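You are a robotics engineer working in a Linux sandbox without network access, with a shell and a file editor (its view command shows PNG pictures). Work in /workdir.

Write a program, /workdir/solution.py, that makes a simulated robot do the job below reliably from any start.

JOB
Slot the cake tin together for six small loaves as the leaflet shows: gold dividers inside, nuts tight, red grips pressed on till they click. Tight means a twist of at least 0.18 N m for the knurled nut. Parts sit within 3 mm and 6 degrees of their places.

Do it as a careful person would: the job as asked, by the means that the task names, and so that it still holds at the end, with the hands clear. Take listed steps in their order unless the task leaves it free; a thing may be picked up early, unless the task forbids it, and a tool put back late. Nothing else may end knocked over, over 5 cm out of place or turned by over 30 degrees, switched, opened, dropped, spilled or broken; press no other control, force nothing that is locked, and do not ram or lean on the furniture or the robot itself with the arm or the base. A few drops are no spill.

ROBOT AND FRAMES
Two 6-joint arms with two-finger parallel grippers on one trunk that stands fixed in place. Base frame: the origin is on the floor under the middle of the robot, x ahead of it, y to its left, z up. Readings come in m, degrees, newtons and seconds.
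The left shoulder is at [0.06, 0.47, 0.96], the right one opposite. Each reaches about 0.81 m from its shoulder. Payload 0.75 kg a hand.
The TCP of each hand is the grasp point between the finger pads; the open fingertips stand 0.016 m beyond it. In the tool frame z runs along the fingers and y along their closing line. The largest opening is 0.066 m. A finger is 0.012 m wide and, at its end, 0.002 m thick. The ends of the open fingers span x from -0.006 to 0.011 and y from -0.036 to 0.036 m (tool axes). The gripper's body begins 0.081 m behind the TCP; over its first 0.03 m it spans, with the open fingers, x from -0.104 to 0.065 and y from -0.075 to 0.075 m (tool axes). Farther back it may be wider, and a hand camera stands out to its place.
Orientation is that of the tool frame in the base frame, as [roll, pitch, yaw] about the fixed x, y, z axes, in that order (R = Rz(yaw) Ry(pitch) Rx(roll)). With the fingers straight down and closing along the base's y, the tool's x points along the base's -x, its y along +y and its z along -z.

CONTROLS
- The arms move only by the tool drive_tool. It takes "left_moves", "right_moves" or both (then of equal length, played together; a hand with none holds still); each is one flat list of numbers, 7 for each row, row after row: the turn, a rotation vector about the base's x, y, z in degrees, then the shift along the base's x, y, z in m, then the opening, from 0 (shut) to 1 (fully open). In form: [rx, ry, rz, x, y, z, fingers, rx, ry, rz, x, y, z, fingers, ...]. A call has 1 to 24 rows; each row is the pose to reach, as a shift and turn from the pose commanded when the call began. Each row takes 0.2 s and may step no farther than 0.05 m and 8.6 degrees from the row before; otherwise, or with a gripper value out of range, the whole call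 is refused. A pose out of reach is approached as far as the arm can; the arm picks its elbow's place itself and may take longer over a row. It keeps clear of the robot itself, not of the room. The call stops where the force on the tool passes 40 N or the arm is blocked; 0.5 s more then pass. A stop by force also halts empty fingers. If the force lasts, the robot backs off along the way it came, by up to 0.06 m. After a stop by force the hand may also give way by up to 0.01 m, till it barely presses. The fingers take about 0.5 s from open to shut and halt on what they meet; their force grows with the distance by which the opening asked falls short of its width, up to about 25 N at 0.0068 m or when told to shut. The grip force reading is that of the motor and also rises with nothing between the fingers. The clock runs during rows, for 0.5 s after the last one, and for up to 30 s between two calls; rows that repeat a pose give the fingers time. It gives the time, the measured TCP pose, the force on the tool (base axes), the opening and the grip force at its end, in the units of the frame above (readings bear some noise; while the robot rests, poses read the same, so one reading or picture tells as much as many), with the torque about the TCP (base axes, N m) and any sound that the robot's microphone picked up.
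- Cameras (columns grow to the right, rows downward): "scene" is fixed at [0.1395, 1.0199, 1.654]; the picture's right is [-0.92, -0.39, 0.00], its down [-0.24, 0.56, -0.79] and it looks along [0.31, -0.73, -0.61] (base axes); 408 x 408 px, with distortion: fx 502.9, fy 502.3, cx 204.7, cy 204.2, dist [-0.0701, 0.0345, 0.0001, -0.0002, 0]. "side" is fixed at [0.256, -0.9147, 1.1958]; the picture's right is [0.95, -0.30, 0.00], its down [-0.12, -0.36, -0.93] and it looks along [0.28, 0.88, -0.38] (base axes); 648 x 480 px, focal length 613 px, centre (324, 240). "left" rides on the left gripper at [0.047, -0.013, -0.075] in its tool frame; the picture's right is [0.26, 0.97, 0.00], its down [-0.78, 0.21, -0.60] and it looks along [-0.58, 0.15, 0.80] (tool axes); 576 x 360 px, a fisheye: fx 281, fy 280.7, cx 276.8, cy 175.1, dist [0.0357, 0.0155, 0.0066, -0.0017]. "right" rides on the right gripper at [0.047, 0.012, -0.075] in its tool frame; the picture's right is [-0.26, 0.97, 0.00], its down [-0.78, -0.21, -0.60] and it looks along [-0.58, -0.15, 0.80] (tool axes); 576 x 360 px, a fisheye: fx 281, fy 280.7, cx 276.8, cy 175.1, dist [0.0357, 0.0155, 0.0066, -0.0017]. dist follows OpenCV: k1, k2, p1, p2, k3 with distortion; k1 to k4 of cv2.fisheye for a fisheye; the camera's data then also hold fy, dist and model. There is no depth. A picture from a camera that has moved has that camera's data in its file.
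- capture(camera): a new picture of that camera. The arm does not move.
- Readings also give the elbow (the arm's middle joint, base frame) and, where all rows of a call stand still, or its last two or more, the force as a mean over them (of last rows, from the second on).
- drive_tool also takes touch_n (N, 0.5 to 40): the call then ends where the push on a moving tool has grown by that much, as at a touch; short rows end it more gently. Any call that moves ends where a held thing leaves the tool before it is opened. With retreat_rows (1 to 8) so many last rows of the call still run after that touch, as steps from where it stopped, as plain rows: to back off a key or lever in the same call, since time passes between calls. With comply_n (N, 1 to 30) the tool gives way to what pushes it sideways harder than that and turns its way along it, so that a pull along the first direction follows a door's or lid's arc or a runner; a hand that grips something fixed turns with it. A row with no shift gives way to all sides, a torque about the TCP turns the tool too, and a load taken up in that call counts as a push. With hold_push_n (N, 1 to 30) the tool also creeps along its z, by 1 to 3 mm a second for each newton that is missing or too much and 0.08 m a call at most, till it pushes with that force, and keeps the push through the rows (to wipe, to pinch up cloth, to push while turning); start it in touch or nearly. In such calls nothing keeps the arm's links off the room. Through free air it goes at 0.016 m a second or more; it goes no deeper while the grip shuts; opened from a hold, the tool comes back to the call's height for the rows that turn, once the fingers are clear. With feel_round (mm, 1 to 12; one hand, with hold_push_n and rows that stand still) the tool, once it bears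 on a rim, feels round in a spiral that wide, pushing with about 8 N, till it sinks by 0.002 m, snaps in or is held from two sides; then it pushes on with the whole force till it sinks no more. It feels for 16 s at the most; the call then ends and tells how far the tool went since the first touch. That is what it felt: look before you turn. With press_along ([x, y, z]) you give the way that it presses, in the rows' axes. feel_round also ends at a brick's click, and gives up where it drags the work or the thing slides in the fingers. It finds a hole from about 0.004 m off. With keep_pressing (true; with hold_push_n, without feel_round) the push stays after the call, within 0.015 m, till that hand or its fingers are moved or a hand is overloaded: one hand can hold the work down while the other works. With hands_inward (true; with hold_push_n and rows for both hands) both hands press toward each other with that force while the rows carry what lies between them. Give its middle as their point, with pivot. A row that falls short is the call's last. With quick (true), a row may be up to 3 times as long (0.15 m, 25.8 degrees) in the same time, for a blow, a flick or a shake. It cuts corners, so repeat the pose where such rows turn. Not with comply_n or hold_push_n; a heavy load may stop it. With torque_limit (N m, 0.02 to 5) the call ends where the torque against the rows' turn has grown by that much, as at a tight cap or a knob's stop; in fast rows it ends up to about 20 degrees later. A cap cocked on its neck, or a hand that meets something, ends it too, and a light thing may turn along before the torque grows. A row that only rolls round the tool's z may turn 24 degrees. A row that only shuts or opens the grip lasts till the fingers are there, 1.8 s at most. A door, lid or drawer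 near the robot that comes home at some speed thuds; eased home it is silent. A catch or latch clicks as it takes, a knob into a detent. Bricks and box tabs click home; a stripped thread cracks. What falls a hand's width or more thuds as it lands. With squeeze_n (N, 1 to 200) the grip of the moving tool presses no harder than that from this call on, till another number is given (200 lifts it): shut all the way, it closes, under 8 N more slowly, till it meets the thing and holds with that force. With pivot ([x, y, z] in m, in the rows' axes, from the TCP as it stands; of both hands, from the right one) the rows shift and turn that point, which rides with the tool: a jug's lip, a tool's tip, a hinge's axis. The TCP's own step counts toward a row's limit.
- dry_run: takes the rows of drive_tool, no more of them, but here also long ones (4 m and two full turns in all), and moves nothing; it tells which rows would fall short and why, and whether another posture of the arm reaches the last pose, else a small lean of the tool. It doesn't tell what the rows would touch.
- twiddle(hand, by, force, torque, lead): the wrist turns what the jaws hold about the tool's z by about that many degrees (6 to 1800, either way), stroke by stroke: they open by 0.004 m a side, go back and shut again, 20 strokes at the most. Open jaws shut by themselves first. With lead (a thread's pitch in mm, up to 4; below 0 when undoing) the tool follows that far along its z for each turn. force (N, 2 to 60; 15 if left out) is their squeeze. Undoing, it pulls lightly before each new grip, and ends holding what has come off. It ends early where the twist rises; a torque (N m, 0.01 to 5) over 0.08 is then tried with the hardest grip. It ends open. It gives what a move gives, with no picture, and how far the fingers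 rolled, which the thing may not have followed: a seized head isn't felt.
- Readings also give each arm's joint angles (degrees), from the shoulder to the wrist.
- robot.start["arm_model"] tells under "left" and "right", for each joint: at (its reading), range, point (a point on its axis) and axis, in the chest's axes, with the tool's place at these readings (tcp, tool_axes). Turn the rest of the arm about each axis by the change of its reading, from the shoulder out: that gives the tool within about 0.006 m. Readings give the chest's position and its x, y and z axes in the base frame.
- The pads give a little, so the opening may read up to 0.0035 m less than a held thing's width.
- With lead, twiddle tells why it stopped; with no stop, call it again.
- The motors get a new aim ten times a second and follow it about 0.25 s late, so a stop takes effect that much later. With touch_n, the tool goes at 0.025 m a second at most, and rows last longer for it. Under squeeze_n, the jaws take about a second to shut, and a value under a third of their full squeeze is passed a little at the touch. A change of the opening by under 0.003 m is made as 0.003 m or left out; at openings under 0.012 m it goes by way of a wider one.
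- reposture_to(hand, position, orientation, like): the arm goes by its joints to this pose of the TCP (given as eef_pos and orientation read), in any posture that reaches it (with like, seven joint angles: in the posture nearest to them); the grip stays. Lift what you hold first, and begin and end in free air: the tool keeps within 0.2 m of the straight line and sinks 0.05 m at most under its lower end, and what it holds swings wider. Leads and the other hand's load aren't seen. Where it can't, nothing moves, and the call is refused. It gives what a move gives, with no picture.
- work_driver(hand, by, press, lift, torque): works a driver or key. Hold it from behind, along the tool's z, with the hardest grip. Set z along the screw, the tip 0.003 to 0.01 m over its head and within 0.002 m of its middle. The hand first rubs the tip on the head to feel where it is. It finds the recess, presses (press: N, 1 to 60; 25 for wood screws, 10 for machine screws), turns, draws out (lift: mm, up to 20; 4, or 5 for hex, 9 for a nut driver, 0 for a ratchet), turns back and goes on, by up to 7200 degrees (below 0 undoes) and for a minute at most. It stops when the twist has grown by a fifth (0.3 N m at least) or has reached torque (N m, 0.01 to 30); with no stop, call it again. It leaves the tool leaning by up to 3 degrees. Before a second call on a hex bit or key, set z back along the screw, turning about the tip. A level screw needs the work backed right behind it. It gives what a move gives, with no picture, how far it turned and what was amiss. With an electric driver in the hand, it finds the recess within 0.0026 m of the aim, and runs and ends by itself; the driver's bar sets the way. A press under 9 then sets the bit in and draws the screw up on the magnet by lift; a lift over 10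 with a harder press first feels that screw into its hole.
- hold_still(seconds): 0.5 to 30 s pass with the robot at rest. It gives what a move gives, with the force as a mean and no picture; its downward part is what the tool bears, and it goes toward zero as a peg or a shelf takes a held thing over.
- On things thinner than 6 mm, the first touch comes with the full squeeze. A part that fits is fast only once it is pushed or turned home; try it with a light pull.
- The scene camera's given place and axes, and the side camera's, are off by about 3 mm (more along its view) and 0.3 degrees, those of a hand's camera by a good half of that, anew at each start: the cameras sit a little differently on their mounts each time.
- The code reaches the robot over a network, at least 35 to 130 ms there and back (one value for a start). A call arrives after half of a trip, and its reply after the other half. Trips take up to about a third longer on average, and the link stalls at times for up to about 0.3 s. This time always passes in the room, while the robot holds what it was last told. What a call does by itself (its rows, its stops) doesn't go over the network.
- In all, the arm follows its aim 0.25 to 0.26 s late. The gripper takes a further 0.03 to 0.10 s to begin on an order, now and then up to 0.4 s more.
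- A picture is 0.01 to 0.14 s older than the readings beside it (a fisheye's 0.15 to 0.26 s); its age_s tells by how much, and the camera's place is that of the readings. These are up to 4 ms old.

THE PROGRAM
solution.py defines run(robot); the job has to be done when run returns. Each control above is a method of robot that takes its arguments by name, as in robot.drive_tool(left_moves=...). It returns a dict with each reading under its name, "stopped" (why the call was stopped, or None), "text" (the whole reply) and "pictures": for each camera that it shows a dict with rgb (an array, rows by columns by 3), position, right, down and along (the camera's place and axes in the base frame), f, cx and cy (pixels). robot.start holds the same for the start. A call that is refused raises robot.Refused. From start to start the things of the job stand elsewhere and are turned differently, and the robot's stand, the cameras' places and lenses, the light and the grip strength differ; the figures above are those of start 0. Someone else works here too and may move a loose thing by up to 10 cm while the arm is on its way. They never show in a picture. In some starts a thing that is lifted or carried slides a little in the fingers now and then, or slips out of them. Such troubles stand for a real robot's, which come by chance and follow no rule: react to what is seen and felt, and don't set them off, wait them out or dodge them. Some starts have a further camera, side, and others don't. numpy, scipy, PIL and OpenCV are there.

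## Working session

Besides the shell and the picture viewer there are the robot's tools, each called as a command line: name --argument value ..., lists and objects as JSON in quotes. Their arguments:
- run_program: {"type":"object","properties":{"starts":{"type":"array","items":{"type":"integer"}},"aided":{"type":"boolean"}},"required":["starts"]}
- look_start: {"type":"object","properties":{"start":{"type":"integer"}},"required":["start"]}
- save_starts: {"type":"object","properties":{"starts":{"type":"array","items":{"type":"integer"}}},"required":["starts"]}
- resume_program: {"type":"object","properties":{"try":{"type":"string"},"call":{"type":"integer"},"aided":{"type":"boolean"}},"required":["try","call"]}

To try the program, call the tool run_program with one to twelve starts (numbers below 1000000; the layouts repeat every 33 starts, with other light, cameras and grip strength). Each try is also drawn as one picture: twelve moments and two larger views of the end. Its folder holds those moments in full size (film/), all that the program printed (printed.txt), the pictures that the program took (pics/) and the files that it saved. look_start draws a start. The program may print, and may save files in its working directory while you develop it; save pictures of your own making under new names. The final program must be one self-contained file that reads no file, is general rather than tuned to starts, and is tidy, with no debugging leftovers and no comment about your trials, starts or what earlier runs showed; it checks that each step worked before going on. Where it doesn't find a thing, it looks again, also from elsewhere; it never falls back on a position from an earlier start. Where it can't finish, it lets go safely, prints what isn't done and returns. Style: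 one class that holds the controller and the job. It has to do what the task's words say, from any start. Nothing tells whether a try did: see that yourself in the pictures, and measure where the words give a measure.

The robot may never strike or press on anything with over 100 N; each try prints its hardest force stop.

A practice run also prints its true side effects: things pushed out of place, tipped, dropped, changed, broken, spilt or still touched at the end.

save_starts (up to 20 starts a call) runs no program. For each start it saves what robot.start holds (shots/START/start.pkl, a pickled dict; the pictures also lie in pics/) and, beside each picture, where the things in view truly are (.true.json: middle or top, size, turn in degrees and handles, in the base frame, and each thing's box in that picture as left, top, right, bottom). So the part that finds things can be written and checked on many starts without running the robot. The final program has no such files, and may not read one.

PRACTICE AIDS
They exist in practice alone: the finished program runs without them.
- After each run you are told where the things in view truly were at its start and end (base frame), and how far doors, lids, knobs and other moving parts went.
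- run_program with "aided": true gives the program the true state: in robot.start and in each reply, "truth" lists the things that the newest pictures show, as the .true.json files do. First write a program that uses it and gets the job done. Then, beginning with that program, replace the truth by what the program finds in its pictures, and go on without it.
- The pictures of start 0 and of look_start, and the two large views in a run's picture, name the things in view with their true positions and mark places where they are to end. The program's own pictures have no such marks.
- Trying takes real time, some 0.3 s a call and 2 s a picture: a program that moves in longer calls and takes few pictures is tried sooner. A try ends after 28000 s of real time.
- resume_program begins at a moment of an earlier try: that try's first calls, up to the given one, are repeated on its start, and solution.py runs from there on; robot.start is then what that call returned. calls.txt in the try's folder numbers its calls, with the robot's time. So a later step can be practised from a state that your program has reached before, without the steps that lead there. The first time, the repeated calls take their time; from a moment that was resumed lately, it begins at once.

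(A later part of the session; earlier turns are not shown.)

```bash
cd /workdir && cat devwrap.py; ls -lt runs | head -5
```

```text
# ---- dev only
import pickle, glob, os
np.set_printoptions(precision=1, suppress=True, linewidth=200)
_print=print; _log=open('log.txt','w')
def print(*a): _print(*a,file=_log,flush=True)
def shout(*a): print(*a); _print(*a)
class Proxy:
    def __init__(self, robot): self.r=robot; self.start=robot.start; self.n=0; self.truth=robot.start.get('truth') or []; self.clock=robot.start.get('clock',0); self.last=None; self.log=[]; self.Refused=robot.Refused
    def __getattr__(self, name):
        def call(**k):
            r=getattr(self.r,name)(**k); self.n+=1; self.last=name
            if r.get('truth') and name=='capture': self.truth=r['truth']
            self.clock=r.get('clock',self.clock)
            if name!='capture': self.reply=r
            if r.get('stopped') and 'torque grew' not in r['stopped']: print('   [stop] %.0fs'%self.clock, r['stopped'][11:75])
            if r.get('heard'): print('   [sound] %.0fs #%d'%(self.clock,self.n),r['heard'])
            return r
        return call
TRUE={'floor plate':('tin floor plate',),'small stand':('small wall stand',),'large stand':('large wall stand',),'wall':('side wall','end wall','middle divider','cross divider'),'nut':('knurled nut',),'grip':('tin grip',)}
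class Dev(TinFitter):
    def err(self,node):
        F=world(node); c=apply(F,(0,0,{'wall':0.035,'floor plate':0.042,'small stand':0.014,'large stand':0.014}.get(node.name,0)))
        T=[t for t in self.robot.truth if t['name'] in TRUE[node.name]]
        if not T: return '?'
        t=min(T,key=lambda t:length(t['centre']-c)); per=np.pi/2 if node.name=='floor plate' else np.pi
        return '%s y%.1f t%d'%((c-t['centre'])/MM,wrap(yaw_of(F)-t['yaw']*DEG,per)/DEG,t['tilt'])
    def look(self,*arms):
        r=TinFitter.look(self,*arms)
        self.bad=(getattr(self,'bad',0)+1)*(r.total<0.5)
        if VERBOSE>1 or 0<self.bad<3: print('   look %d %s %.2f n%d strain %.1f'%(self.robot.n,''.join(a.side[0] for a in arms),r.total,r.count.sum(),r.strain),' '.join('%d'%(100*s) if c>8 else '-' for s,c in zip(r.share,r.count)))
        if KEEP: self.robot.log.append(dict(n=self.robot.n,views=[(v.shot,world(v.node),v.free>0.5,v.solids) for v in r.views],bodies=[(world(b),b.name,b.shape) for b in self.bodies],truth=self.robot.truth))
        return r
    def calibrate(self,arm,view):
        b=arm.errors[:6]/DEG; TinFitter.calibrate(self,arm,view); self.say('calibrate',arm.side,b,arm.errors[:6]/DEG)
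    def say(self,*a): print('%4.0fs #%d'%(self.robot.clock,self.robot.n),*a)
    def press(self,arm,clicks):
        z=arm.hand.local[2,3]; n=self.robot.n; ok=TinFitter.press(self,arm,clicks); self.say(' press',ok,'steps',self.robot.n-n-1,'sank %.1f'%((z-arm.hand.local[2,3])/MM),'lean %.0f'%(angle_between(arm.hand.local[:3,2],-Z)/DEG)); return ok
    def lower(self,arm,goal,stage=12*MM):
        left=TinFitter.lower(self,arm,goal,stage)
        if VERBOSE and arm.held is not None and arm.held.name!='wall': self.say('  lower left %.1f'%(left/MM),(arm.hand.local-goal)[:2,3]/MM,'Fz',self.robot.reply[arm.side+'_ft_force'][2])
        return left
    def screw(self,nut,angle,fast=False,**k):
        z=nut.local[2,3]; r=TinFitter.screw(self,nut,angle,fast,**k); A=self.left
        self.tw=getattr(self,'tw',[])+['%.1f'%((z-NUT_SEAT)/MM) if fast else '%d:%d/%d%s'%(A.joints[5]/DEG,15.5/DEG*(A.aim-A.bias-A.joints)[5],100*r['left_wrist_torque'][2],'S'*bool(r['stopped']))]; return r
    def gap_to_stud(self,c):
        g=TinFitter.gap_to_stud(self,c); N=min((t for t in self.robot.truth if "nut" in t["name"]),key=lambda t:length(t["centre"]-self.left.hand.local[:3,3]),default=None); self.gp="gap %.1f n%s"%(g/MM,N and round(N["centre"][2]*1000)); return g
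    def start_nut(self,c):
        A=self.left; zs=[]; drive=self.drive; self.drive=lambda *a,**k:(zs.append(A.hand.local[2,3]),drive(*a,**k))[1]
        try: ok=TinFitter.start_nut(self,c)
        finally: del self.drive
        self.say('  started',ok,(np.array(zs+[A.hand.local[2,3]])-zs[0])[1:]/MM,self.gp); return ok
    def search_loose(self,near=None):
        n=self.robot.n; TinFitter.search_loose(self,near)
        if self.robot.n>n: self.say('  search',(self.robot.n-n)//2,'views','MISSING'*self.missing(),[p.name[0]+self.err(p).split('y')[0] for p in self.loose])
    def tighten(self,nut):
        t=TinFitter.tighten(self,nut); A=self.left
        if VERBOSE: self.say('  ',*self.tw,'| z %.1f twist %.2f'%((nut.local[2,3]-NUT_SEAT)/MM,t),'walk',(apply(A.hand.local,A.ahead*X)-A.axis)/MM,'gap %.1f'%(A.gap/MM))
        self.tw=[]; return t
    def see_held(self,arm,*w):
        TinFitter.see_held(self,arm,*w)
        if VERBOSE>1 or VERBOSE and arm.held.name=='grip': self.say(' held',self.err(arm.held),'| plate',self.err(self.plate),'| pad',(step_of(arm.pad.local)-np.r_[PAD,0,0,0])/spread(1,1))
    def lower_wall(self,arm,wall):
        n=self.robot.n; left=TinFitter.lower_wall(self,arm,wall); self.low='lowered left %.1f in %d calls'%(left/MM,self.robot.n-n); return left
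    def seat_error(self,wall):
        e=TinFitter.seat_error(self,wall); self.say(getattr(self,'low',''),'seat err %.1f'%(e/MM),step_of(inverse(wall.seat)@wall.local)/spread(1,1),'t'+self.err(wall).split('t')[-1],np.array([lean_of(w) for w in self.loose_walls()])/DEG); return e
    def walls_offset(self):
        o=TinFitter.walls_offset(self); self.say(' offset %.1f'%(o/MM),self.grid()); return o
    def persist(self,step):
        def logged():
            try: step()
            except Exception as e: self.tb(e); raise
        return TinFitter.persist(self,logged)
    def tb(self,e):
        import traceback; self.mishaps=getattr(self,'mishaps',[])+['%d:%s'%(self.robot.clock,str(e)[:34])]
        self.say('!!',type(e).__name__,'/'.join('%s:%d'%(f.name,f.lineno) for f in traceback.extract_tb(e.__traceback__)[1:]))
        if len(self.mishaps)>MOST: raise KeyboardInterrupt
    def recover(self):
        try: TinFitter.recover(self)
        except Exception as e: self.tb(e); raise
        self.say('recovered',self.err(self.plate)); self.checkpoint(self.index)
    def shows(self,part):
        ok=TinFitter.shows(self,part); self.say(' shows',part.name,ok,self.err(part)); return ok
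    def carry(self,arm,goal):
        self.carried=1; TinFitter.carry(self,arm,goal)
    def fly(self,goals,height=CLEAR_HEIGHT):
        if getattr(self,'carried',0) and VERBOSE>1: self.say(' carry at %.3f'%height)
        self.carried=0; TinFitter.fly(self,goals,height)
    def fit_grip_on(self,c):
        TinFitter.fit_grip_on(self,c); self.say('grip',self.grid()); self.checkpoint(self.index)
    def verdict(self):
        T={}
        for cam in ['scene','left','right']: self.robot.capture(camera=cam); T.update({(t['name'],*np.round(t['centre'],3)):t for t in self.robot.truth})
        T=list(T.values()); P=[t for t in T if 'plate' in t['name']][0]; out=[]
        W=[(0,r,-0.0032) for r in LONG_ROWS]+[(r,0,-0.0032) for r in CROSS_ROWS]
        for name,seats in (('wall',W),('nut',[c.seat[:3,3]-0.042*Z for c in self.corners]),('grip',[c.seat[:3,3]-0.042*Z for c in self.sides])):
            L=(np.array([t['centre'] for t in T if t['name'] in TRUE[name]]+[[9,9,9]])-P['centre'])@self.plate.local[:3,:3]
            out.append(name+' '+' '.join('%.1f'%min(99,length(L-s).min()/MM) for s in np.array(seats)))
        out.append('tilt %d'%max(t['tilt'] for t in T if t['name'] in TRUE['wall']+TRUE['grip']))
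        out+=['%s %.0f'%(s.name[0],apart(s.local,s.home)[0]/MM) for s in (self.small,self.large)]
        return ' | '.join(out)
    def close_on(self,goals,width,squeeze=200):
        ok=TinFitter.close_on(self,goals,width,squeeze)
        if VERBOSE>1 or not ok: self.say(' close',ok,[(a.side[0],'%.1f'%(a.gap/MM),(a.hand.local-g)[:3,3]/MM) for a,g in goals])
        return ok
    def drag(self,arm,stand,shift,o):
        b=stand.local; g=arm.gap; TinFitter.drag(self,arm,stand,shift,o); self.say('slid',stand.name,shift/MM,'got',(stand.local-b)[:2,3]/MM,'%.1f'%(wrap(yaw_of(stand.local)-yaw_of(b))/DEG),self.err(stand),'gap %.1f'%(g/MM))
    def return_stand(self,arm,stand):
        TinFitter.return_stand(self,arm,stand); self.say('stand',(stand.local-stand.home)[:2,3]/MM,self.err(stand))
    def look_again(self,part,tool):
        n=self.robot.n; p=TinFitter.look_again(self,part,tool)
        if p is None or self.robot.n-n>3: self.say('  look_again',part.name,world(part)[:3,3]/MM,'lean %.0f'%(np.arcsin(-tool[2,0])/DEG),'calls',self.robot.n-n,p and self.err(p),'| old',self.err(part))
        return p
    def turn_tin(self,goal,*a):
        TinFitter.turn_tin(self,goal,*a); self.say('turned',goal[:2,3]/MM,'%.0f'%(yaw_of(goal)/DEG),'off',(self.plate.local-goal)[:2,3]/MM,'%.1f'%(wrap(yaw_of(self.plate.local)-yaw_of(goal))/DEG),self.err(self.plate),self.nut_angles())
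    def move_part(self,part):
        self.say('move',part.name,world(part)[:3,3]/MM,self.err(part)); ok=TinFitter.move_part(self,part); self.say(' moved',ok,[(world(p)[:3,3]/MM,self.err(p)) for p in self.loose[-1:]]); return ok
    def nut_angles(self):
        T=self.robot.truth; P=[t for t in T if 'plate' in t['name']]; out=[]
        for c in self.corners:
            N=[t for t in T if 'nut' in t['name'] and c.part and length(t['centre']-world(c.part)[:3,3])<0.015]
            out.append('%d@%d'%((N[0]['yaw']-P[0]['yaw'])%360,1000*N[0]['centre'][2]) if N and P else '-')
        return out
    def fit_nut_on(self,c):
        TinFitter.fit_nut_on(self,c); self.say('nut',c.done,self.nut_angles(),self.err(self.plate),self.grid()); self.checkpoint(self.index)
    def grid(self):
        T=self.robot.truth; P=[t for t in T if 'plate' in t['name']]; W=[t for t in T if t['name'] in TRUE['wall'] and length(t['centre']-self.plate.local[:3,3])<0.13]
        if not P or not W: return '?'
        L=(np.array([t['centre'] for t in W])-P[0]['centre'])@self.plate.local[:3,:3]; seats=np.array([(0,r,-0.0032) for r in LONG_ROWS]+[(r,0,-0.0032) for r in CROSS_ROWS])
        D=np.array([l-seats[length(seats-l).argmin()] for l in L])/MM
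        return 'grid %s max %.1f'%(D.mean(0),length(D).max())
    def checkpoint(self,index):
        if self.robot.last!='drive_tool': self.send({'left':[self.left.aim]},True)
        state={k:v for k,v in self.__dict__.items() if k!='robot'}
        pickle.dump((index,state,self.robot.n),open('ck_%.2f.pkl'%self.robot.clock,'wb'))
        print('== checkpoint %d call %d t=%.0f'%(index,self.robot.n,self.robot.clock))
def run(robot):
    proxy=Proxy(robot); index=0
    if robot.start.get('clock',0)<1: job=Dev(proxy)
    else:
        f=max(glob.glob('/workdir/runs/*/ck_%.2f.pkl'%robot.start['clock']),key=os.path.getmtime)
        index,state,proxy.n=pickle.load(open(f,'rb')); job=Dev.__new__(Dev); job.__dict__.update(state); job.robot=proxy; job.readings=robot.start; job.mishaps=[]
        for n in job.bodies+job.loose: n.shape=next(k for k in (PLATE,LONG_WALL,CROSS_WALL,SMALL_STAND,LARGE_STAND,NUT,TAKEN_NUT,GRIP) if k.lines.shape==n.shape.lines.shape and k.boxes.shape==n.shape.boxes.shape)
    try: script(job,index)
    except BaseException as e:
        pickle.dump((index,{k:v for k,v in job.__dict__.items() if k!='robot'},proxy.n),open('ck_9999.pkl','wb'))
        import traceback; shout('CRASH %.0fs'%proxy.clock,repr(e)[:150],'/'.join('%s:%d'%(f.name,f.lineno) for f in traceback.extract_tb(e.__traceback__)[1:]))
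    finally:
        if KEEP: pickle.dump(proxy.log,open('log.pkl','wb'))
        print('end calls',proxy.n,'t',proxy.clock)
total 400
drwxr-xr-x 4 agent agent 4096 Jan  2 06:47 052_start43
drwxr-xr-x 4 agent agent 4096 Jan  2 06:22 051_start55
drwxr-xr-x 4 agent agent 4096 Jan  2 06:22 051_start37
drwxr-xr-x 4 agent agent 4096 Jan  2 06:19 051_start47
```

```bash
cd /workdir && cat p4_e_walls.py; cat t21.py; cat s8.py
```

```text
    # ---- walls

    def wall_hold(self, arm, wall, frames, surroundings=()):
        """The best hold, in its own frame, of a wall that is to be at these poses, with these points around it."""
        crossing = wall.shape is CROSS_WALL
        choices = []
        for offset, lean, heading in product((-60, -45, -30, -18, 18, 30, 45) if crossing else (-60, -45, -15, 0, 15, 45),
                                             range(0, 41, 8), (0, np.pi)):
            hold = flat(0, 0, 0, heading) @ pinch((offset * MM, 0, WALL_HIGH - 8 * MM), hand_axes(0, lean * DEG), 9 * MM)
            tools = [frame @ hold for frame in frames]
            strain = max(effort(arm, tool) for tool in tools + [shifted(tools[-1], 0.075 * Z), shifted(tools[0], 0.02 * Z)])
            swing = max(abs(wrap(yaw_of(frame) + heading - bearing(arm, frame[:3, 3]))) for frame in frames)
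            cost = strain ** 2 + 10 * max(0, strain - 1) + (offset / 50) ** 2 + lean / 80 + swing / 5
            choices.append(Record(tool=hold, strain=strain, cost=cost, tools=tools))
        for choice in sorted(choices, key=lambda choice: choice.cost):
            if all(min(room(tool, WALL_OPENING, points, TABLE)) > 6 * MM for tool, points in zip(choice.tools, surroundings)):
                return choice
        raise RuntimeError("no room to hold a wall")

    def pinch_wall(self, arm, wall, goal, around_goal):
        """Shuts a hand on a wall's top edge, in a way that also suits the pose to which the wall is to go."""
        for _ in range(4):
            seen = world(wall)
            hold = self.wall_hold(arm, wall, [seen, goal], [self.obstacles(wall), around_goal]).tool
            arm.opening = WALL_OPENING
            self.fly([(arm, shifted(seen @ hold, 0.05 * Z))])
            if self.confirm(wall.parent, arm) and apart(world(wall), seen)[0] < 0.015:
                if self.close_on([(arm, world(wall) @ hold)], 2 * MM):
                    return
                self.let_go(WALL_OPENING, arm, height=0.06)
                self.loosen(wall.parent, planar(3, 1))
        raise RuntimeError("can't get hold of a wall")

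    def slide_stand(self, arm, stand, wall, shift):
        """Slides a stand over the table by one of its walls."""
        self.pinch_wall(arm, wall, shifted(world(wall), shift), self.backdrop)
        self.drag(arm, stand, shift, WALL_OPENING)

    def drag(self, arm, stand, shift, opening):
        """Shifts a stand on which a hand has shut, and lets go of it."""
        before, way, lead = arm.hand.local, unit(shift), length(shift) + 3 * MM
        for _ in range(4):
            self.drive({arm.side: self.route(arm, [shifted(before, lead * way)], 8 * MM)}, True)
            moved = (arm.hand.local - before)[:3, 3] * (1, 1, 0) - 2 * MM * way
            if (shift - moved) @ way < 3 * MM:
                break
            lead += 0.7 * (shift - moved) @ way
        self.relax(arm)
        stand.local = shifted(stand.local, moved)
        self.loosen(stand, planar(4, 2))
        self.let_go(opening, arm, height=0.06)
        self.confirm(stand, arm)

    def return_stand(self, arm, stand):
        """Slides an empty stand back by one of its clips, if it has come far from where it stood."""
        arm.opening = OPEN
        self.fly([(arm, self.viewpoint(arm, stand.local[:3, 3], 0.3))], CARRY_HEIGHT)
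        self.loosen(stand, planar(3, 1))
        self.confirm(stand, arm)
        for _ in range(4):
            seen = stand.local
            back = (stand.home - seen)[:3, 3]
            if length(back) < STAND_LEEWAY:
                return
            shift, headings = back - 0.02 * unit(back), yaw_of(seen) + np.array([0.5, -0.5]) * np.pi
            holds = [hold for clip in stand.shape.boxes[1:] for hold in self.holds_at(
                arm, apply(seen, clip.mean(0) + 3 * MM * Z), 5 * MM, CLIP_OPENING, headings, range(0, 41, 8), stand)]
            tool = min(holds, key=lambda hold: hold.cost + effort(arm, shifted(hold.tool, shift)) ** 2).tool
            arm.opening = CLIP_OPENING
            self.fly([(arm, shifted(tool, 0.06 * Z))])
            self.confirm(stand, arm)
            if self.close_on([(arm, stand.local @ inverse(seen) @ tool)], CLIP_LONG):
                self.drag(arm, stand, shift, CLIP_OPENING)
            else:
                self.let_go(CLIP_OPENING, arm, height=0.06)
        raise RuntimeError(f"can't slide the {stand.name} back")

    def stand_slide(self, tin):
        """How far the small stand has to come nearer for the left hand to take its farthest wall."""
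        wall = self.small.walls[-1]
        seat = facing(tin @ wall_seat(self.far_first(LONG_ROWS, False, tin)[0], False), yaw_of(world(wall)))
        for distance in (0, *np.arange(0.02, 0.11, 0.01)):
            shift = -distance * self.small.local[:3, 1]
            if self.wall_hold(self.left, wall, [shifted(world(wall), shift), seat]).strain < 0.97:
                break
        return shift

    @staticmethod
    def far_first(rows, crossing, tin):
        return sorted(rows, key=lambda row: -(tin @ wall_seat(row, crossing))[0, 3])

    def lift_wall(self, arm, wall):
        self.pinch_wall(arm, wall, self.plate.local @ wall.seat, self.obstacles(wall))
        frame = inverse(arm.hand.local) @ world(wall)
        # The pads have squared the wall up between them.
        grasped = apply(inverse(frame), PAD) * (1, 0, 1)
        square = turn(np.cross(frame[:3, 1], np.sign(frame[1, 1]) * Y)) @ frame[:3, :3]
        self.hold(arm, wall, pose(PAD - square @ grasped, square))
        self.loosen(wall, spread(0, 0), anew=True)
        self.rise(0.03, arm, step=8 * MM)
        self.rise(0.06, arm, step=0.02)

    def find_in_hand(self, arm, view):
        """Finds a nut or a grip between the fingers, in the hand's own picture."""
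        doubt = np.sqrt(np.diag(self.doubt)[arm.pad.rows])
        for slip in (2.5, 5):
            self.loosen(arm.pad, spread((slip, 0.25, slip), (0.3, slip, 0.3)), anew=True)
            result = self.weigh([view], [arm.held], 2000)
            if result.count.sum() > 8 and result.total > 0.4:
                arm.pad.local = arm.pad.local @ nudge((result.gain @ result.state)[arm.pad.rows])
                break
        self.loosen(arm.pad, doubt, anew=True)

    def loose_walls(self):
        """The long walls that stand between their pegs with no cross wall to hold them upright."""
        locked = any(wall.parent is self.plate for wall in self.large.walls)
        return [wall for wall in self.small.walls if wall.parent is self.plate and not locked]

    def see_leans(self, views):
        """Finds how the loose walls lean, as they may tip against their pegs at any time."""
        for wall in self.loose_walls():
            doubt = np.sqrt(np.diag(self.doubt)[wall.rows])
            doubt[3] = 4 * DEG
            wall.local = wall.local @ pose(0, turn(-lean_of(wall) / 2 * X))
            self.loosen(wall, doubt, anew=True)
            result = self.weigh(views, [wall], 2000)
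            if result.count.sum() > 8 and result.total > 0.45:
                wall.local = wall.local @ pose(0, turn((result.gain @ result.state)[wall.rows[3]] * X))
                doubt[3] = DEG
            self.loosen(wall, doubt, anew=True)

    def see_held(self, arm, *watchers):
        """Looks how a held part sits in the fingers, allowing for more slip till it is found."""
        part = arm.held
        for attempt in range(3):
            if attempt:
                self.go([(arm, within_reach(arm, shifted(arm.hand.local, 8 * MM * Z) @ flat(0, 0, 0, 3 * DEG)))])
            views = self.views(arm, *watchers)
            if part.name != "wall":
                self.find_in_hand(arm, views[0])
            self.see_leans(views)
            for slip in (1, 3, 9) if part.name == "wall" else (1, 2):
                self.loosen(self.plate, planar(0.7, 0.2) * (slip if attempt else slip == 1))
                self.loosen(arm.pad, slip * spread((0.7, 0, 0.7), (0, 0.7, 0)))
                result = self.weigh(views, without(self.bodies, part) + [part], 1500 * slip)
                count, share = self.evidence(result, arm.pad)
                if count > 8 and share > (0.5 if watchers else 0.35) and self.evidence(result, self.plate)[1] > 0.4:
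                    self.believe(result)
                    return
        raise RuntimeError(f"can't see the {part.name} in the hand")

    def tool_for(self, arm, seat):
        """The tool pose that brings the held part to a place on the plate."""
        return self.plate.local @ seat @ inverse(world(arm.held)) @ arm.hand.local

    def watch(self, watcher, target, tool, heading=None):
        """Takes a hand to where it sees the target and leaves room for the other hand at and above a tool pose."""
        watcher.opening = OPEN
        poses = [shifted(tool, rise * Z) for rise in (0, 0.06, 0.12)]
        self.fly([(watcher, self.viewpoint(watcher, target, 0.27, heading, 45, poses))], CARRY_HEIGHT)

    def watch_wall(self, watcher, wall, tool):
        goal = self.plate.local @ wall.seat
        heading = yaw_of(facing(goal @ flat(0, 0, 0, np.pi / 2), bearing(watcher, goal[:3, 3])))
        self.watch(watcher, goal[:3, 3] + 0.06 * Z, tool, heading)

    def slots_aside(self):
        """How far the loose walls lean over at the roots of their slots, where a cross wall meets them."""
        shifts = [SLOT_DEEP * wall.local[1, 2] for wall in self.loose_walls()] or [0]
        return (max(shifts) + min(shifts)) / 2 * self.plate.local[:3, 1]

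    def lower_wall(self, arm, wall):
        """Lowers the held wall into its seat, setting it straight before each narrow place. Returns the height left."""
        tool = self.tool_for(arm, wall.seat)
        self.watch_wall(self.other(arm), wall, tool)
        self.fly([(arm, shifted(tool, 0.098 * Z))], CARRY_HEIGHT)
        gates, blocks = [0.084, 0.074, 0.039] if wall.shape is CROSS_WALL else [0.084, 0.02], 0
        while blocks < len(FEELING):
            self.see_held(arm, self.other(arm))
            tool = self.tool_for(arm, wall.seat @ pose(FEELING[blocks]))
            height = gates.pop(0)
            aside = self.slots_aside() if wall.shape is CROSS_WALL else 0
            self.go([(arm, within_reach(arm, shifted(tool, height * Z + aside)))], 0.9 * MM, 0.012, rounds=4)
            if gates and gates[0] > 0.07:
                continue
            end = gates[0] + 4 * MM if gates else 0
            left = self.lower(arm, shifted(tool, end * Z))
            if left < 4 * MM and not gates:
                return left
            if left >= 4 * MM:
                gates.insert(0, left + end + 6 * MM)
                blocks += 1
        raise RuntimeError("a wall doesn't go down into its place")

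    def seat_error(self, wall):
        """Looks at a wall in the tin. Returns how far its foot is off its place; slots leave a cross wall only its height."""
        self.look(*self.arms)
        feet = np.array([(-PEG_AT, 0, PEG_HIGH / 2), (PEG_AT, 0, PEG_HIGH / 2)])
        misses = apply(wall.local, feet) - apply(wall.seat, feet)
        misses[:, 2] = np.maximum(misses[:, 2], 0)
        return length(misses * ((0, 0, 0.8) if wall.shape is CROSS_WALL else (1, 1.2, 1))).max()

    def place_wall(self, arm, wall, row):
        crossing = wall.shape is CROSS_WALL
        wall.seat = inverse(self.plate.local) @ facing(self.plate.local @ wall_seat(row, crossing), yaw_of(world(wall)))
        for attempt in range(4):
            if wall.parent is self.plate and self.seat_error(wall) < (2.5 + attempt / 4) * MM:
                wall.done = True
                return
            if arm.held is None:
                self.lift_wall(arm, wall)
            left = self.lower_wall(arm, wall)
            for standing in self.loose_walls() if crossing else []:
                standing.local = standing.local @ pose(0, turn(-lean_of(standing) * X))
            hang(wall, self.plate)
            wall.local = wall.seat @ pose((inverse(wall.seat) @ wall.local)[:3, 3] * X)
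            high = 1.5 + max(0, left) / MM / 2
            self.loosen(wall, spread((1.5, 0.6, high), (1, 0.7, 0.3)) if crossing else spread((2, 2, high), (1, 0.7, 0.8)), True)
            if crossing:
                self.loosen_walls(MM)
                for long_wall in self.small.walls:
                    self.loosen(long_wall, spread((0.5, 0.2, 0), (0.7, 0, 0)))
            self.relax(arm)
            self.let_go(0.016, arm, height=0.06)
        raise RuntimeError("a wall doesn't stay in its place")

    def place_walls(self, arm, stand, golden, rows):
        """Moves the silver or the gold walls of a stand into the tin, the far ones first."""
        walls = [wall for wall in stand.walls[::-1] if wall.gold == golden]
        for wall, row in zip(walls, self.far_first(rows, stand is self.large, self.plate.local)):
            if not wall.done:
                self.place_wall(arm, wall, row)

    def walls_offset(self):
        """Looks how far the slotted walls stand from the plate's middle, along the pegs' rows."""
        self.loosen_walls(1.5 * MM)
        self.look(*self.arms)
        return np.mean([apply(wall.local, WALL_HIGH / 2 * Z)[0] - wall.seat[0, 3] for wall in self.large.walls])

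    def centre_walls(self):
        """Slides the slotted walls to the plate's middle, as the pegs don't hold them there."""
        arm = self.right
        wall = min((wall for wall in self.large.walls if wall.gold), key=lambda wall: world(wall)[0, 3])
        tool = world(wall) @ self.wall_hold(arm, wall, [world(wall)] * 2).tool
        self.watch_wall(self.left, wall, tool)
        self.fly([(arm, shifted(tool, 0.06 * Z))])
        for attempt in range(4):
            if abs(self.walls_offset()) < (0.9 + attempt / 4) * MM:
                return
            self.pinch_wall(arm, wall, world(wall), self.backdrop)
            before, first = arm.hand.local, self.walls_offset()
            offset, lead = first, 0
            for _ in range(6):
                if offset * np.sign(first) < 0.4 * MM:
                    break
                lead -= offset + 0.3 * MM * np.sign(first)
                self.drive({arm.side: self.route(arm, [shifted(before, lead * self.plate.local[:3, 0])])}, True)
                offset = self.walls_offset()
            self.relax(arm)
            self.let_go(0.016, arm, height=0.06)
        raise RuntimeError("the walls don't stay in the plate's middle")
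from rv import *
np.set_printoptions(precision=1,suppress=True,linewidth=200)
run=sys.argv[1]
def load(f):
    _,state,n=pickle.load(open(f,'rb')); j=TinFitter.__new__(TinFitter); j.__dict__.update(state); return relink(j),n
for f in sorted(glob.glob(f'runs/{run}/[ab]_*.pkl'),key=lambda f:int(f.split('_')[-1][:-4])):
    j,n=load(f); V=[view_of(j,run,pic_of_call(run,n+1))]; j.views=lambda *a,**k:V
    nut=j.left.held; c=min(j.corners,key=lambda c:length((j.plate.local@c.seat-world(nut))[:3,3]))
    print(os.path.basename(f)[0],'%.1f'%(j.gap_to_stud(c)/MM),end=' ')
VERBOSE=0; KEEP=False; MOST=0
def dump(j,tag):
    pickle.dump((0,{k:v for k,v in j.__dict__.items() if k not in('robot','weigh')},j.robot.n),open('%s_%d.pkl'%(tag,j.robot.n),'wb'))
def tr(j,cap=True):
    if cap: j.robot.capture(camera='left')
    T=j.robot.truth; P=[t for t in T if 'plate' in t['name']][0]; N=min((t for t in T if 'nut' in t['name']),key=lambda t:length(t['centre']-j.left.hand.local[:3,3]))
    return 'n%d,%d,%d/t%d p%d/t%d h%.1f'%(*np.round(np.array(N['centre'])*1000),N['tilt'],round(P['centre'][2]*1000),P['tilt'],j.left.hand.local[2,3]*1000-13)
def script(j,index):
    j.take_weight(j.arms); j.index=index; arm=j.left
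    corner=j.present([c for c in j.corners if not c.done],j.stud_strain)
    j.fetch("nut", j.choose_nut_hold)
    tool = j.stud_tool(j.plate.local, corner)
    j.steady(np.array([tool @ flat(0, 0, 0, angle * DEG) for angle in range(0, 360, 30)]))
    j.carry(arm, shifted(j.stud_tool(j.plate.local, corner) @ flat(0, 0, 0, -100 * DEG), 0.025 * Z))
    j.checkpoint(6); nut=arm.held
    for k,(dx,dy) in enumerate([(0,0),(0,0),(1.2,0),(0,1.2),(-1.2,0),(0,-1.2),(2.4,0),(0,2.4),(-2.4,0),(0,-2.4),(0,0)]):
        j.see_held(arm)
        stud = apply(j.plate.local @ corner.seat, THREAD * Z)
        tool = shifted(arm.hand.local, stud + MM*np.array([dx,dy,0]) - world(nut)[:3, 3])
        tool = pose(tool[:3, 3], turn(np.cross(tool[:3, 2], -Z)) @ tool[:3, :3])
        j.go([(arm, shifted(tool, (14 if k==0 else 7) * MM * Z))], 0.7 * MM, 0.012)
        if k==0: continue
        left=j.lower(arm, shifted(tool, -3 * MM * Z), 6 * MM); miss=(arm.hand.local-tool)[:2,3]/MM; a=tr(j); ang=arm.joints[5]
        j.fingers(0, arm, squeeze=LIGHT_SQUEEZE)
        j.roll(j.upright(arm.hand.local[:3, 3], STROKE), True, torque_limit=0.17)
        before=arm.hand.local; dump(j,'b'); j.views(arm,j.right); b=tr(j,0)
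        j.drive({arm.side: j.route(arm, [shifted(before, 6 * MM * Z)])}, True); dump(j,'a'); j.views(arm,j.right); c=tr(j,0)
        j.drive({arm.side: j.route(arm, [before])}, True)
        j.roll(j.upright(before[:3, 3]+MM*Z, -STROKE), True); d=tr(j)
        j.drive({arm.side: j.route(arm, [shifted(arm.hand.local, 6 * MM * Z)])}, True); e=tr(j)
        j.say(dx,dy,miss,'left %.1f'%(left/MM),'|',a,'| turned',b,'| pulled',c,'| undone',d,'| up',e)
        j.roll(j.upright(arm.hand.local[:3, 3], -100*DEG), True); j.learn_lag(arm)
    shout('END',j.grid())
```

```bash
cd /workdir && cat p4_b_survey.py p4_g_grips.py; cat sim.py
```

```text
    # ---- finding things

    def locate(self, node, views, low, high, yaws):
        """Searches a part of the table for the plate or a stand, with the walls that it carries."""
        group = [node] + [wall for wall in self.walls if hangs_on(wall, node)]
        known = [body for body in self.bodies if not hangs_on(body, node)]
        fixed = [view for view in views if view.node.parent is None]
        guesses = []
        for some in [fixed] * bool(fixed) + [[view] for view in views if view.node.parent is not None]:
            for frame, merit in sweep(some, node, group, low, high, yaws, solids_of(known), count=2):
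                taken = any(apart(frame, body.local)[0] < 0.18 for body in known if body.parent is None)
                if merit > 3 and not taken and all(apart(frame, other)[0] > 8 * MM for other in guesses):
                    guesses.append(frame)
        before, best = node.local, None
        self.loosen(node, planar(12, 3), anew=True)
        for node.local in guesses:
            result = self.weigh(views, group + known, 6000)
            count, share = self.evidence(result, node)
            result.frame, result.worth = node.local, result.merit - 0.3 * result.count.sum()
            if count > 30 and share > 0.42 and (best is None or result.worth > best.worth):
                best = result
        node.local = before if best is None else best.frame
        if best is not None:
            self.bodies = known + group + [body for body in without(self.bodies, *known, *group)]
            self.believe(best)
        return best is not None

    def reconcile(self, views):
        """Fits the belief to some views, and calibrates an arm anew if its picture doesn't agree with the rest."""
        result = self.weigh(views, self.bodies, 6000)
        doubtful = [(arm, view) for view, share in zip(views, result.by_view) for arm in self.arms
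                    if view.node.parent is arm.hand and share < 0.64]
        if doubtful:
            for node in (self.plate, self.small, self.large):
                self.loosen(node, planar(2, 0.4))
            for arm, view in doubtful:
                self.calibrate(arm, view)
            result = self.weigh(views, self.bodies)
        if result.total > 0.4:
            self.believe(result)

    def survey(self):
        """Finds the stands and the plate, which way the pegs run and which walls are gold."""
        regions = [(self.small, (0.35, 0.05), (0.72, 0.52), np.arange(-114, -65, 3) * DEG),
                   (self.large, (0.35, -0.55), (0.72, -0.1), np.arange(-24, 25, 3) * DEG),
                   (self.plate, (0.3, -0.25), (0.72, 0.25), np.arange(-45, 45, 3) * DEG)]
        kept = []
        for left, right, lean in (((0.34, 0.3), (0.37, -0.1), -6), ((0.33, 0.1), (0.37, -0.36), -3),
                                  ((0.3, 0.45), (0.3, -0.02), -14), ((0.42, 0.3), (0.42, -0.25), 0)):
            self.fly([(arm, pose((*place, 1.04), hand_axes(0, lean * DEG)))
                      for arm, place in zip(self.arms, (left, right))], 1.0)
            views = self.views(*self.arms, fixed=True)
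            if self.bodies:
                self.reconcile(views)
            for _ in range(2):
                found = [region for region in regions if self.locate(region[0], views, *region[1:])]
                regions = without(regions, *found)
                if found:
                    self.reconcile(views)
            if not regions:
                for view in views:
                    view.by_hand, view.node = view.node.parent is not None, make_node(world(view.node))
                kept += views
                if len(kept) > len(views) and self.tell_pegs([view for view in kept if view.by_hand]):
                    break
        else:
            raise RuntimeError("can't make out the " + (regions[0][0].name if regions else "pegs"))
        for stand, golden in ((self.small, 1), (self.large, 2)):
            order = np.argsort(-goldness(kept, stand.walls, solids_of(self.bodies)))
            for rank, index in enumerate(order):
                stand.walls[index].gold = rank < golden
            stand.home = stand.local
        self.front = apply(self.small.local, box_corners(*self.small.shape.boxes[0]))[:, 0].min()
        # The leaflet leans behind the stands, and the hands keep out of there.
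        x, y = self.front + 0.365, (self.small.local + self.large.local)[1, 3] / 2
        self.backdrop = np.array([(x + 0.3 * z, y + side, TABLE + z)
                                  for side in np.linspace(-0.18, 0.18, 19) for z in np.linspace(0, 0.33, 17)])

    def tell_pegs(self, views):
        """Turns the plate's frame so that its x runs along the pegs' rows. False if the pictures don't tell."""
        solids = solids_of(without(self.bodies, self.plate))
        frames = [self.plate.local @ flat(0, 0, 0, angle) for angle in (0, 90 * DEG)]
        found = [peg_darkness(views, frame, solids) for frame in frames]
        dark = [np.mean(values) if values else 0.08 for values in found]
        if not any(found) or abs(dark[0] - dark[1]) < 0.12:
            return False
        self.plate.local = frames[np.argmax(dark)]
        self.loosen(self.plate, planar(1.5, 0.4), anew=True)
        return True

    def confirm(self, node, *arms):
        """Looks at the plate or a stand, and searches for it if it isn't where it was. True if it was there."""
        result = self.look(*arms)
        count, share = self.evidence(result, node)
        if count > 15 and share > 0.4:
            return True
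        place, yaw = node.local[:3, 3], yaw_of(node.local)
        for attempt in range(3):
            if attempt:
                heading = bearing(arms[0], place) + (attempt - 1) * 0.5
                self.fly([(arms[0], self.viewpoint(arms[0], place, 0.3, heading))], CARRY_HEIGHT)
            views = self.views(*arms, fixed=True)
            if self.locate(node, views, place - 0.13, place + 0.13, yaw + np.arange(-42, 43, 3) * DEG):
                self.reconcile(views)
                return False
        raise RuntimeError(f"can't find the {node.name}")

    def board_edge(self, place):
        """How far a place lies outside the small stand's board, and the heading that leads out over the nearest edge."""
        distance, out = off_board(self.small.local, self.small.shape, place)
        return distance, yaw_of(self.small.local) + np.arctan2(out[1], out[0])

    def supports(self, place, size):
        """The floors on which a thing of this size may lie at a place, and the edge on which it may lean, if any."""
        outside, heading = self.board_edge(place)
        on_plate = np.abs(apply(inverse(self.plate.local), place)[:2]).max() < PLATE_HALF
        floors = [TABLE + BOARD_THICK] * int(outside < 7 * MM) + [TABLE + PLATE_THICK * on_plate] * int(outside > 5 * MM)
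        return floors, heading if -5 * MM < outside < size + 10 * MM else None

    def note_loose(self, view, low, high):
        """Brings the list of loose nuts and grips up to date with what a view shows of a part of the table."""
        others = [body for body in self.bodies if body.parent is not None]
        solids = solids_of(others) + [(self.plate.local, np.array([[(-0.11, -0.11, 0), (0.11, 0.11, 0.1)]]))] * any(
            body.parent is self.plate for body in others)
        eye, found = world(view.node)[:3, 3], []
        for name, shape, spot, fit_part, least in (("nut", NUT, spot_nuts, fit_nut, 0.5),
                                                   ("grip", GRIP, spot_grips, fit_grip, 0.4)):
            for guess in spot(view, solids, low, high):
                result = fit_part([view], guess, *self.supports(guess[:3, 3], shape.points[:, 0].max()), others)
                part = make_node(result.frame, None, shape, name)
                part.flat, part.range = result.flat, length(result.frame[:3, 3] - eye)
                shows = np.isfinite(seen_colours([view], apply(part.local, shape.points), [])).mean()
                fresh = all(apart(part.local, other.local)[0] > 0.015 for other in found)
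                if result.merit > least and shows > 0.85 and fresh:
                    found.append(part)
        for old in self.loose:
            place = world(old)[:3, 3]
            around = place + np.c_[circle(0.02, 6), np.zeros(6)]
            in_sight = (not np.isnan(seen_colours([view], around, solids)).any() and length(place - eye) < 0.3
                        and np.all((low < around[:, :2]) & (around[:, :2] < high)))
            same = [part for part in found if part.name == old.name and length(part.local[:3, 3] - place) < 0.02]
            if same and same[0].range > 1.5 * old.range and apart(same[0].local, world(old))[0] < 6 * MM:
                found = without(found, same[0])
            elif same or in_sight:
                self.loose = without(self.loose, old)
        for part in found:
            if self.board_edge(part.local[:3, 3])[0] < 0:
                hang(part, self.small)
        self.loose += found
        return found

    def parts(self, name):
        return [part for part in self.loose if part.name == name]

    def missing(self):
        """Whether fewer nuts or grips are known to lie loose than the tin still needs."""
        bare = [place.name for place in self.corners + self.sides if place.part is None]
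        return any(len(self.parts(name)) < bare.count(name) for name in bare)

    def search_loose(self, near=None):
        """Looks over the table, first around a place if one is given, till no nut or grip is missing."""
        arm = self.left
        places = [] if near is None else [near, *near + np.c_[circle(0.075, 5), np.zeros(5)]]
        places += [apply(self.small.local, (x, y, 0)) for x, y in (
            (0.11, -0.1), (-0.08, -0.1), (0.19, -0.14), (0, -0.2), (-0.2, -0.05), (0.07, 0.04), (-0.08, 0.05),
            (0.2, -0.02), (-0.2, -0.18), (0.3, -0.12), (0, -0.08), (0.2, 0.1), (-0.3, -0.1))]
        places += list(self.plate.local[:3, 3] + np.c_[circle(0.18, 8), np.zeros(8)])
        for place in places:
            if not self.missing():
                break
            arm.opening = OPEN
            self.fly([(arm, self.viewpoint(arm, place, 0.26))], CARRY_HEIGHT)
            self.note_loose(self.look(arm).views[0], (self.front - 0.1, -0.3), (self.front + 0.33, 0.72))

    # ---- grips

    def grip_tools(self, frame, side):
        """Tool poses, by their lean, that hold a grip in its place on a side wall."""
        seat = frame @ side.seat
        heading = yaw_of(facing(seat, bearing(self.left, seat[:3, 3])))
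        return {lean: pinch(seat[:3, 3], hand_axes(heading, lean * DEG), 5 * MM) for lean in range(0, 33, 8)}

    def grip_efforts(self, frame, side):
        return {lean: effort(self.left, shifted(tool, 0.02 * Z)) + lean / 150
                for lean, tool in self.grip_tools(frame, side).items()}

    def grip_strain(self, frame, side):
        """How awkward it is to press on a grip there; it takes the table under that place to bear the push."""
        overhang = self.front - 0.035 - (frame @ side.seat)[0, 3]
        return max(1 + overhang / 0.04, min(self.grip_efforts(frame, side).values()))

    def choose_grip_hold(self, grip, side):
        if not grip.flat or world(grip)[2, 2] < 0.9:
            return None
        efforts = self.grip_efforts(self.plate.local, side)
        leans = [lean for lean in efforts if efforts[lean] <= max(1, min(efforts.values()))]
        holds = [hold for hold in self.part_holds(grip, leans, by_ends=False) if hold.raised < MM]
        return min(holds, key=lambda hold: hold.cost + 2 * efforts[hold.lean] ** 2, default=None)

    def press(self, arm, clicks):
        """Pushes straight down, harder and harder, till one more click is heard, the hand slips or the push is very firm."""
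        lowest = arm.hand.local[2, 3] - 7 * MM
        for force in range(4, 61, 4):
            lead = SOFTNESS * (-force * jacobian(arm, arm.joints)[2])
            aim = self.aim_for(arm, arm.joints, np.clip(lead / (0.2 * DEG), -1, 1)) + lead
            reply = self.send({arm.side: [aim] * 2}, True)
            if (self.clicks > clicks or reply["stopped"] or reply[arm.side + "_ft_force"][2] > 34
                    or arm.hand.local[2, 3] < lowest):
                break
        self.relax(arm)
        return self.clicks > clicks

    def set_grip(self, side):
        """Brings the held grip's slot down over a side wall. False if it doesn't go on."""
        arm, grip = self.left, self.left.held
        heading = yaw_of(self.grip_tools(self.plate.local, side)[0] @ inverse(arm.hand.local) @ world(grip))
        side.seat = inverse(self.plate.local) @ facing(self.plate.local @ side.seat, heading)
        tool = self.tool_for(arm, side.seat)
        self.watch(self.right, (self.plate.local @ side.seat)[:3, 3], tool)
        self.carry(arm, shifted(tool, 0.04 * Z))
        for height in (0.026, *[0.018] * 5):
            self.see_held(arm, self.right)
            tool = self.tool_for(arm, side.seat)
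            self.go([(arm, shifted(tool, height * Z))], 0.8 * MM, 0.012)
            if height < 0.02 and self.lower(arm, tool, 6 * MM) < 7 * MM:
                return True
        return False

    def press_from_above(self, side):
        """Presses on a grip that sits on its wall with the shut fingertips. True if it clicks."""
        arm, efforts = self.left, self.grip_efforts(self.plate.local, side)
        axes = self.grip_tools(self.plate.local, side)[min(efforts, key=efforts.get)][:3, :3]
        arm.opening = 0
        for height in (0.05, 0.012):
            tool = pinch(apply(world(side.part), GRIP_HALF[2] * Z), axes, 0)
            self.fly([(arm, shifted(tool, height * Z))])
            self.confirm(self.plate, arm)
        clicks = self.clicks
        self.lower(arm, shifted(pinch(apply(world(side.part), GRIP_HALF[2] * Z), axes, 0), -3 * MM * Z), 6 * MM)
        clicked = self.press(arm, clicks)
        self.rise(0.05, arm)
        return clicked

    def fit_grip_on(self, side):
        arm = self.left
        if side.part is None:
            hold, clicks = self.fetch("grip", lambda grip: self.choose_grip_hold(grip, side)), self.clicks
            if not self.set_grip(side):
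                raise RuntimeError("a grip doesn't go on to its wall")
            self.install(arm.held, side)
            arm.held = None
            side.done = self.press(arm, clicks)
            self.let_go(hold.opening, arm, height=0.06)
            self.look(*self.arms)
        for _ in range(2):
            side.done = side.done or self.press_from_above(side)
        if not side.done:
            self.fallen.append(side.part)
            raise RuntimeError("a grip doesn't click")
exec(open('/workdir/mock.py').read())
_d=open('/workdir/dev.py').read(); exec(_d[_d.index('def scene_from_truth'):_d.index('def start')])
find_mount=lambda shot,gap,given:given
class Sim(TinFitter):
    """belief = truth, no pictures; checks plans and clearances"""
    def setup(self,s):
        self.s=s; self.T=truth(s); self.notes=[]; self.robot.watch=self.monitor; self.worst={}; self.stage=''
    def say(self,t): self.notes.append(t)
    def survey(self):
        plate,small,large,walls=scene_from_truth(self.T)
        self.plate.local,self.small.local,self.large.local=plate.local,small.local,large.local
        self.bodies=[self.small,*self.small.walls,self.large,*self.large.walls,self.plate]
        for w,g in zip(self.small.walls+self.large.walls,(0,1,0,1,0,1,0)): w.gold=bool(g)
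        self.small.home,self.large.home=small.local,large.local
        src=open('/workdir/p4_b_survey.py').read(); src=src[src.index('        self.front ='):src.index('    def tell_pegs')]
        import textwrap; exec(textwrap.dedent(src),globals(),dict(self=self)) if 0 else exec('def f(self):\n'+src+'\nf(self)',dict(globals(),self=self))
        for t in self.T:
            if 'nut' in t['name'] or 'grip' in t['name']:
                nut='nut' in t['name']; c=np.array(t['centre']); tilt=t['tilt']*DEG; out,h=self.board_edge(c)
                if nut: A=turn(h*Z)@turn(tilt*Y)
                else: A=turn(t['yaw']*DEG*Z)@turn(tilt*X)
                p=make_node(pose(c,A),None,NUT if nut else GRIP,'nut' if nut else 'grip'); p.flat=t['tilt']%90<3 or t['tilt']%90>87; p.range=0.2
                if out<0: hang(p,self.small)
                self.loose.append(p)
    def look(self,*a): return None
    def take_weight(self,arms): pass
    def has_lost(self,a): return False
    def walls_offset(self): self.offs=getattr(self,'offs',[2,2,0,0]); return self.offs.pop(0)*MM
    def carry(self,arm,goal):
        self.carried=1; TinFitter.carry(self,arm,goal)
    def fly(self,goals,height=CLEAR_HEIGHT):
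        if getattr(self,'carried',0): self.say('h%.0f'%(1000*height))
        self.carried=0; TinFitter.fly(self,goals,height)
    def set_nut(self,c): TinFitter.set_nut(self,c); self.left.ahead=0; self.say('nut%.1f'%effort(self.left,self.stud_tool(self.plate.local,c))); return True
    def screw_down(self,c):
        try: TinFitter.screw_down(self,c)
        except RuntimeError: pass
        return True
    def press(self,arm,c): tool=arm.hand.local; self.say('press(%.0f,%.1f)'%(angle_between(tool[:3,2],-Z)/DEG,effort(arm,tool))); return True
    def views(self,*a,**k): return []
    def confirm(self,*a): return True
    def see_held(self,*a): return True
    def search_loose(self,near=None): pass
    def look_again(self,part,tool):
        self.left.opening=OPEN; self.fly([(self.left,self.hover(tool))])
        if part.parent is self.small and getattr(part,'dropped',0):
            F=world(part); tilt=angle_between(F[:3,2],Z)/DEG
            if part.name=='nut': F=flat(*F[:2,3],TABLE+BOARD_THICK+NUT_HALF)
            else:
                q=0 if tilt<33 else 2 if tilt>147 else np.sign(F[2,1])
                F=flat(*F[:2,3],TABLE+BOARD_THICK+GRIP_HALF[2-int(q%2)],yaw_of(F))@pose(axes=turn(q*np.pi/2*X))
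                self.say('roll%.0f'%tilt)
            part.local=inverse(self.small.local)@F; part.flat=True; part.dropped=0
        return part
    def set_down(self,arm,*a): arm.held.dropped=1; self.say('move_'+arm.held.name); return TinFitter.set_down(self,arm,*a)
    def close_on(self,goals,width,squeeze=200):
        TinFitter.close_on(self,goals,width,squeeze)
        for a,g in goals:
            d=apart(a.hand.local,g)
            if d[0]>2*MM: self.say('MISS%.0f'%(d[0]/MM))
        return True
    def wall_hold(self,*a):
        h=TinFitter.wall_hold(self,*a); self.last=h; return h
    def lift_wall(self,arm,wall):
        TinFitter.lift_wall(self,arm,wall); h=self.last
        self.say('%s(%.0f,%.0f,%.1f)'%(arm.side[0],apply(h.tool,PAD)[0]/MM,angle_between(h.tool[:3,2],-Z)/DEG,h.strain))
    def slide_stand(self,arm,stand,wall,shift): self.say('slide_%s%.0f'%(stand.name[0],length(shift)/MM)); TinFitter.slide_stand(self,arm,stand,wall,shift)
    def plan_turn(self,frames):
        p=TinFitter.plan_turn(self,frames); self.say('turn%d/%d'%(len(p[0].tools),len(frames))+''.join('n' for t in p if t.width>0.02)); return p
    def monitor(self,h,tool,q,gap):
        arm=self.left if h=='left' else self.right; o=self.other(arm); ot=forward(o,self.robot.q[o.side])[0]
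        def low(k,v):
            if v<self.worst.get(k,(1,))[0]: self.worst[k]=(v,'/'.join([f.name for f in traceback.extract_stack() if f.name not in ('<module>','trial','monitor','low','drive_tool','send','drive')][-3:])+' '+h[0]+str(tool[:3,3].round(2))+str(ot[:3,3].round(2) if k!='body' else ''))
        low('hands',hands_gap(tool,ot)+0.004)
        P=self.obstacles(); n=len(self.backdrop); low('body',room(tool,gap,P[:-n],TABLE)[1]); low('easel',room(tool,gap,P[-n:],0)[1])
        if arm.held is not None and arm.held.name=='wall':
            P=apply(tool@inverse(arm.hand.local)@world(arm.held),arm.held.shape.points); low('wall-hand',min(room(ot,OPEN,P,0)))
def trial(s,steps):
    r=Mock(s,False); j=Sim(r); j.setup(s); t=time.time()
    try:
        for step in j.steps()[:steps]: j.stage=step.__name__; step()
    except RuntimeError as e: j.say('FAIL %s: %s'%(j.stage,e))
    print(s,'cpu%.0f t%.0f n%d'%(time.time()-t,r.clock,r.n),' '.join(j.notes),{k:'%.0f@%s'%(v[0]/MM,v[1]) for k,v in j.worst.items() if v[0]<0.004},flush=True)
    return j
if __name__=='__main__':
    for s in map(int,sys.argv[1:]): trial(s,99)
```

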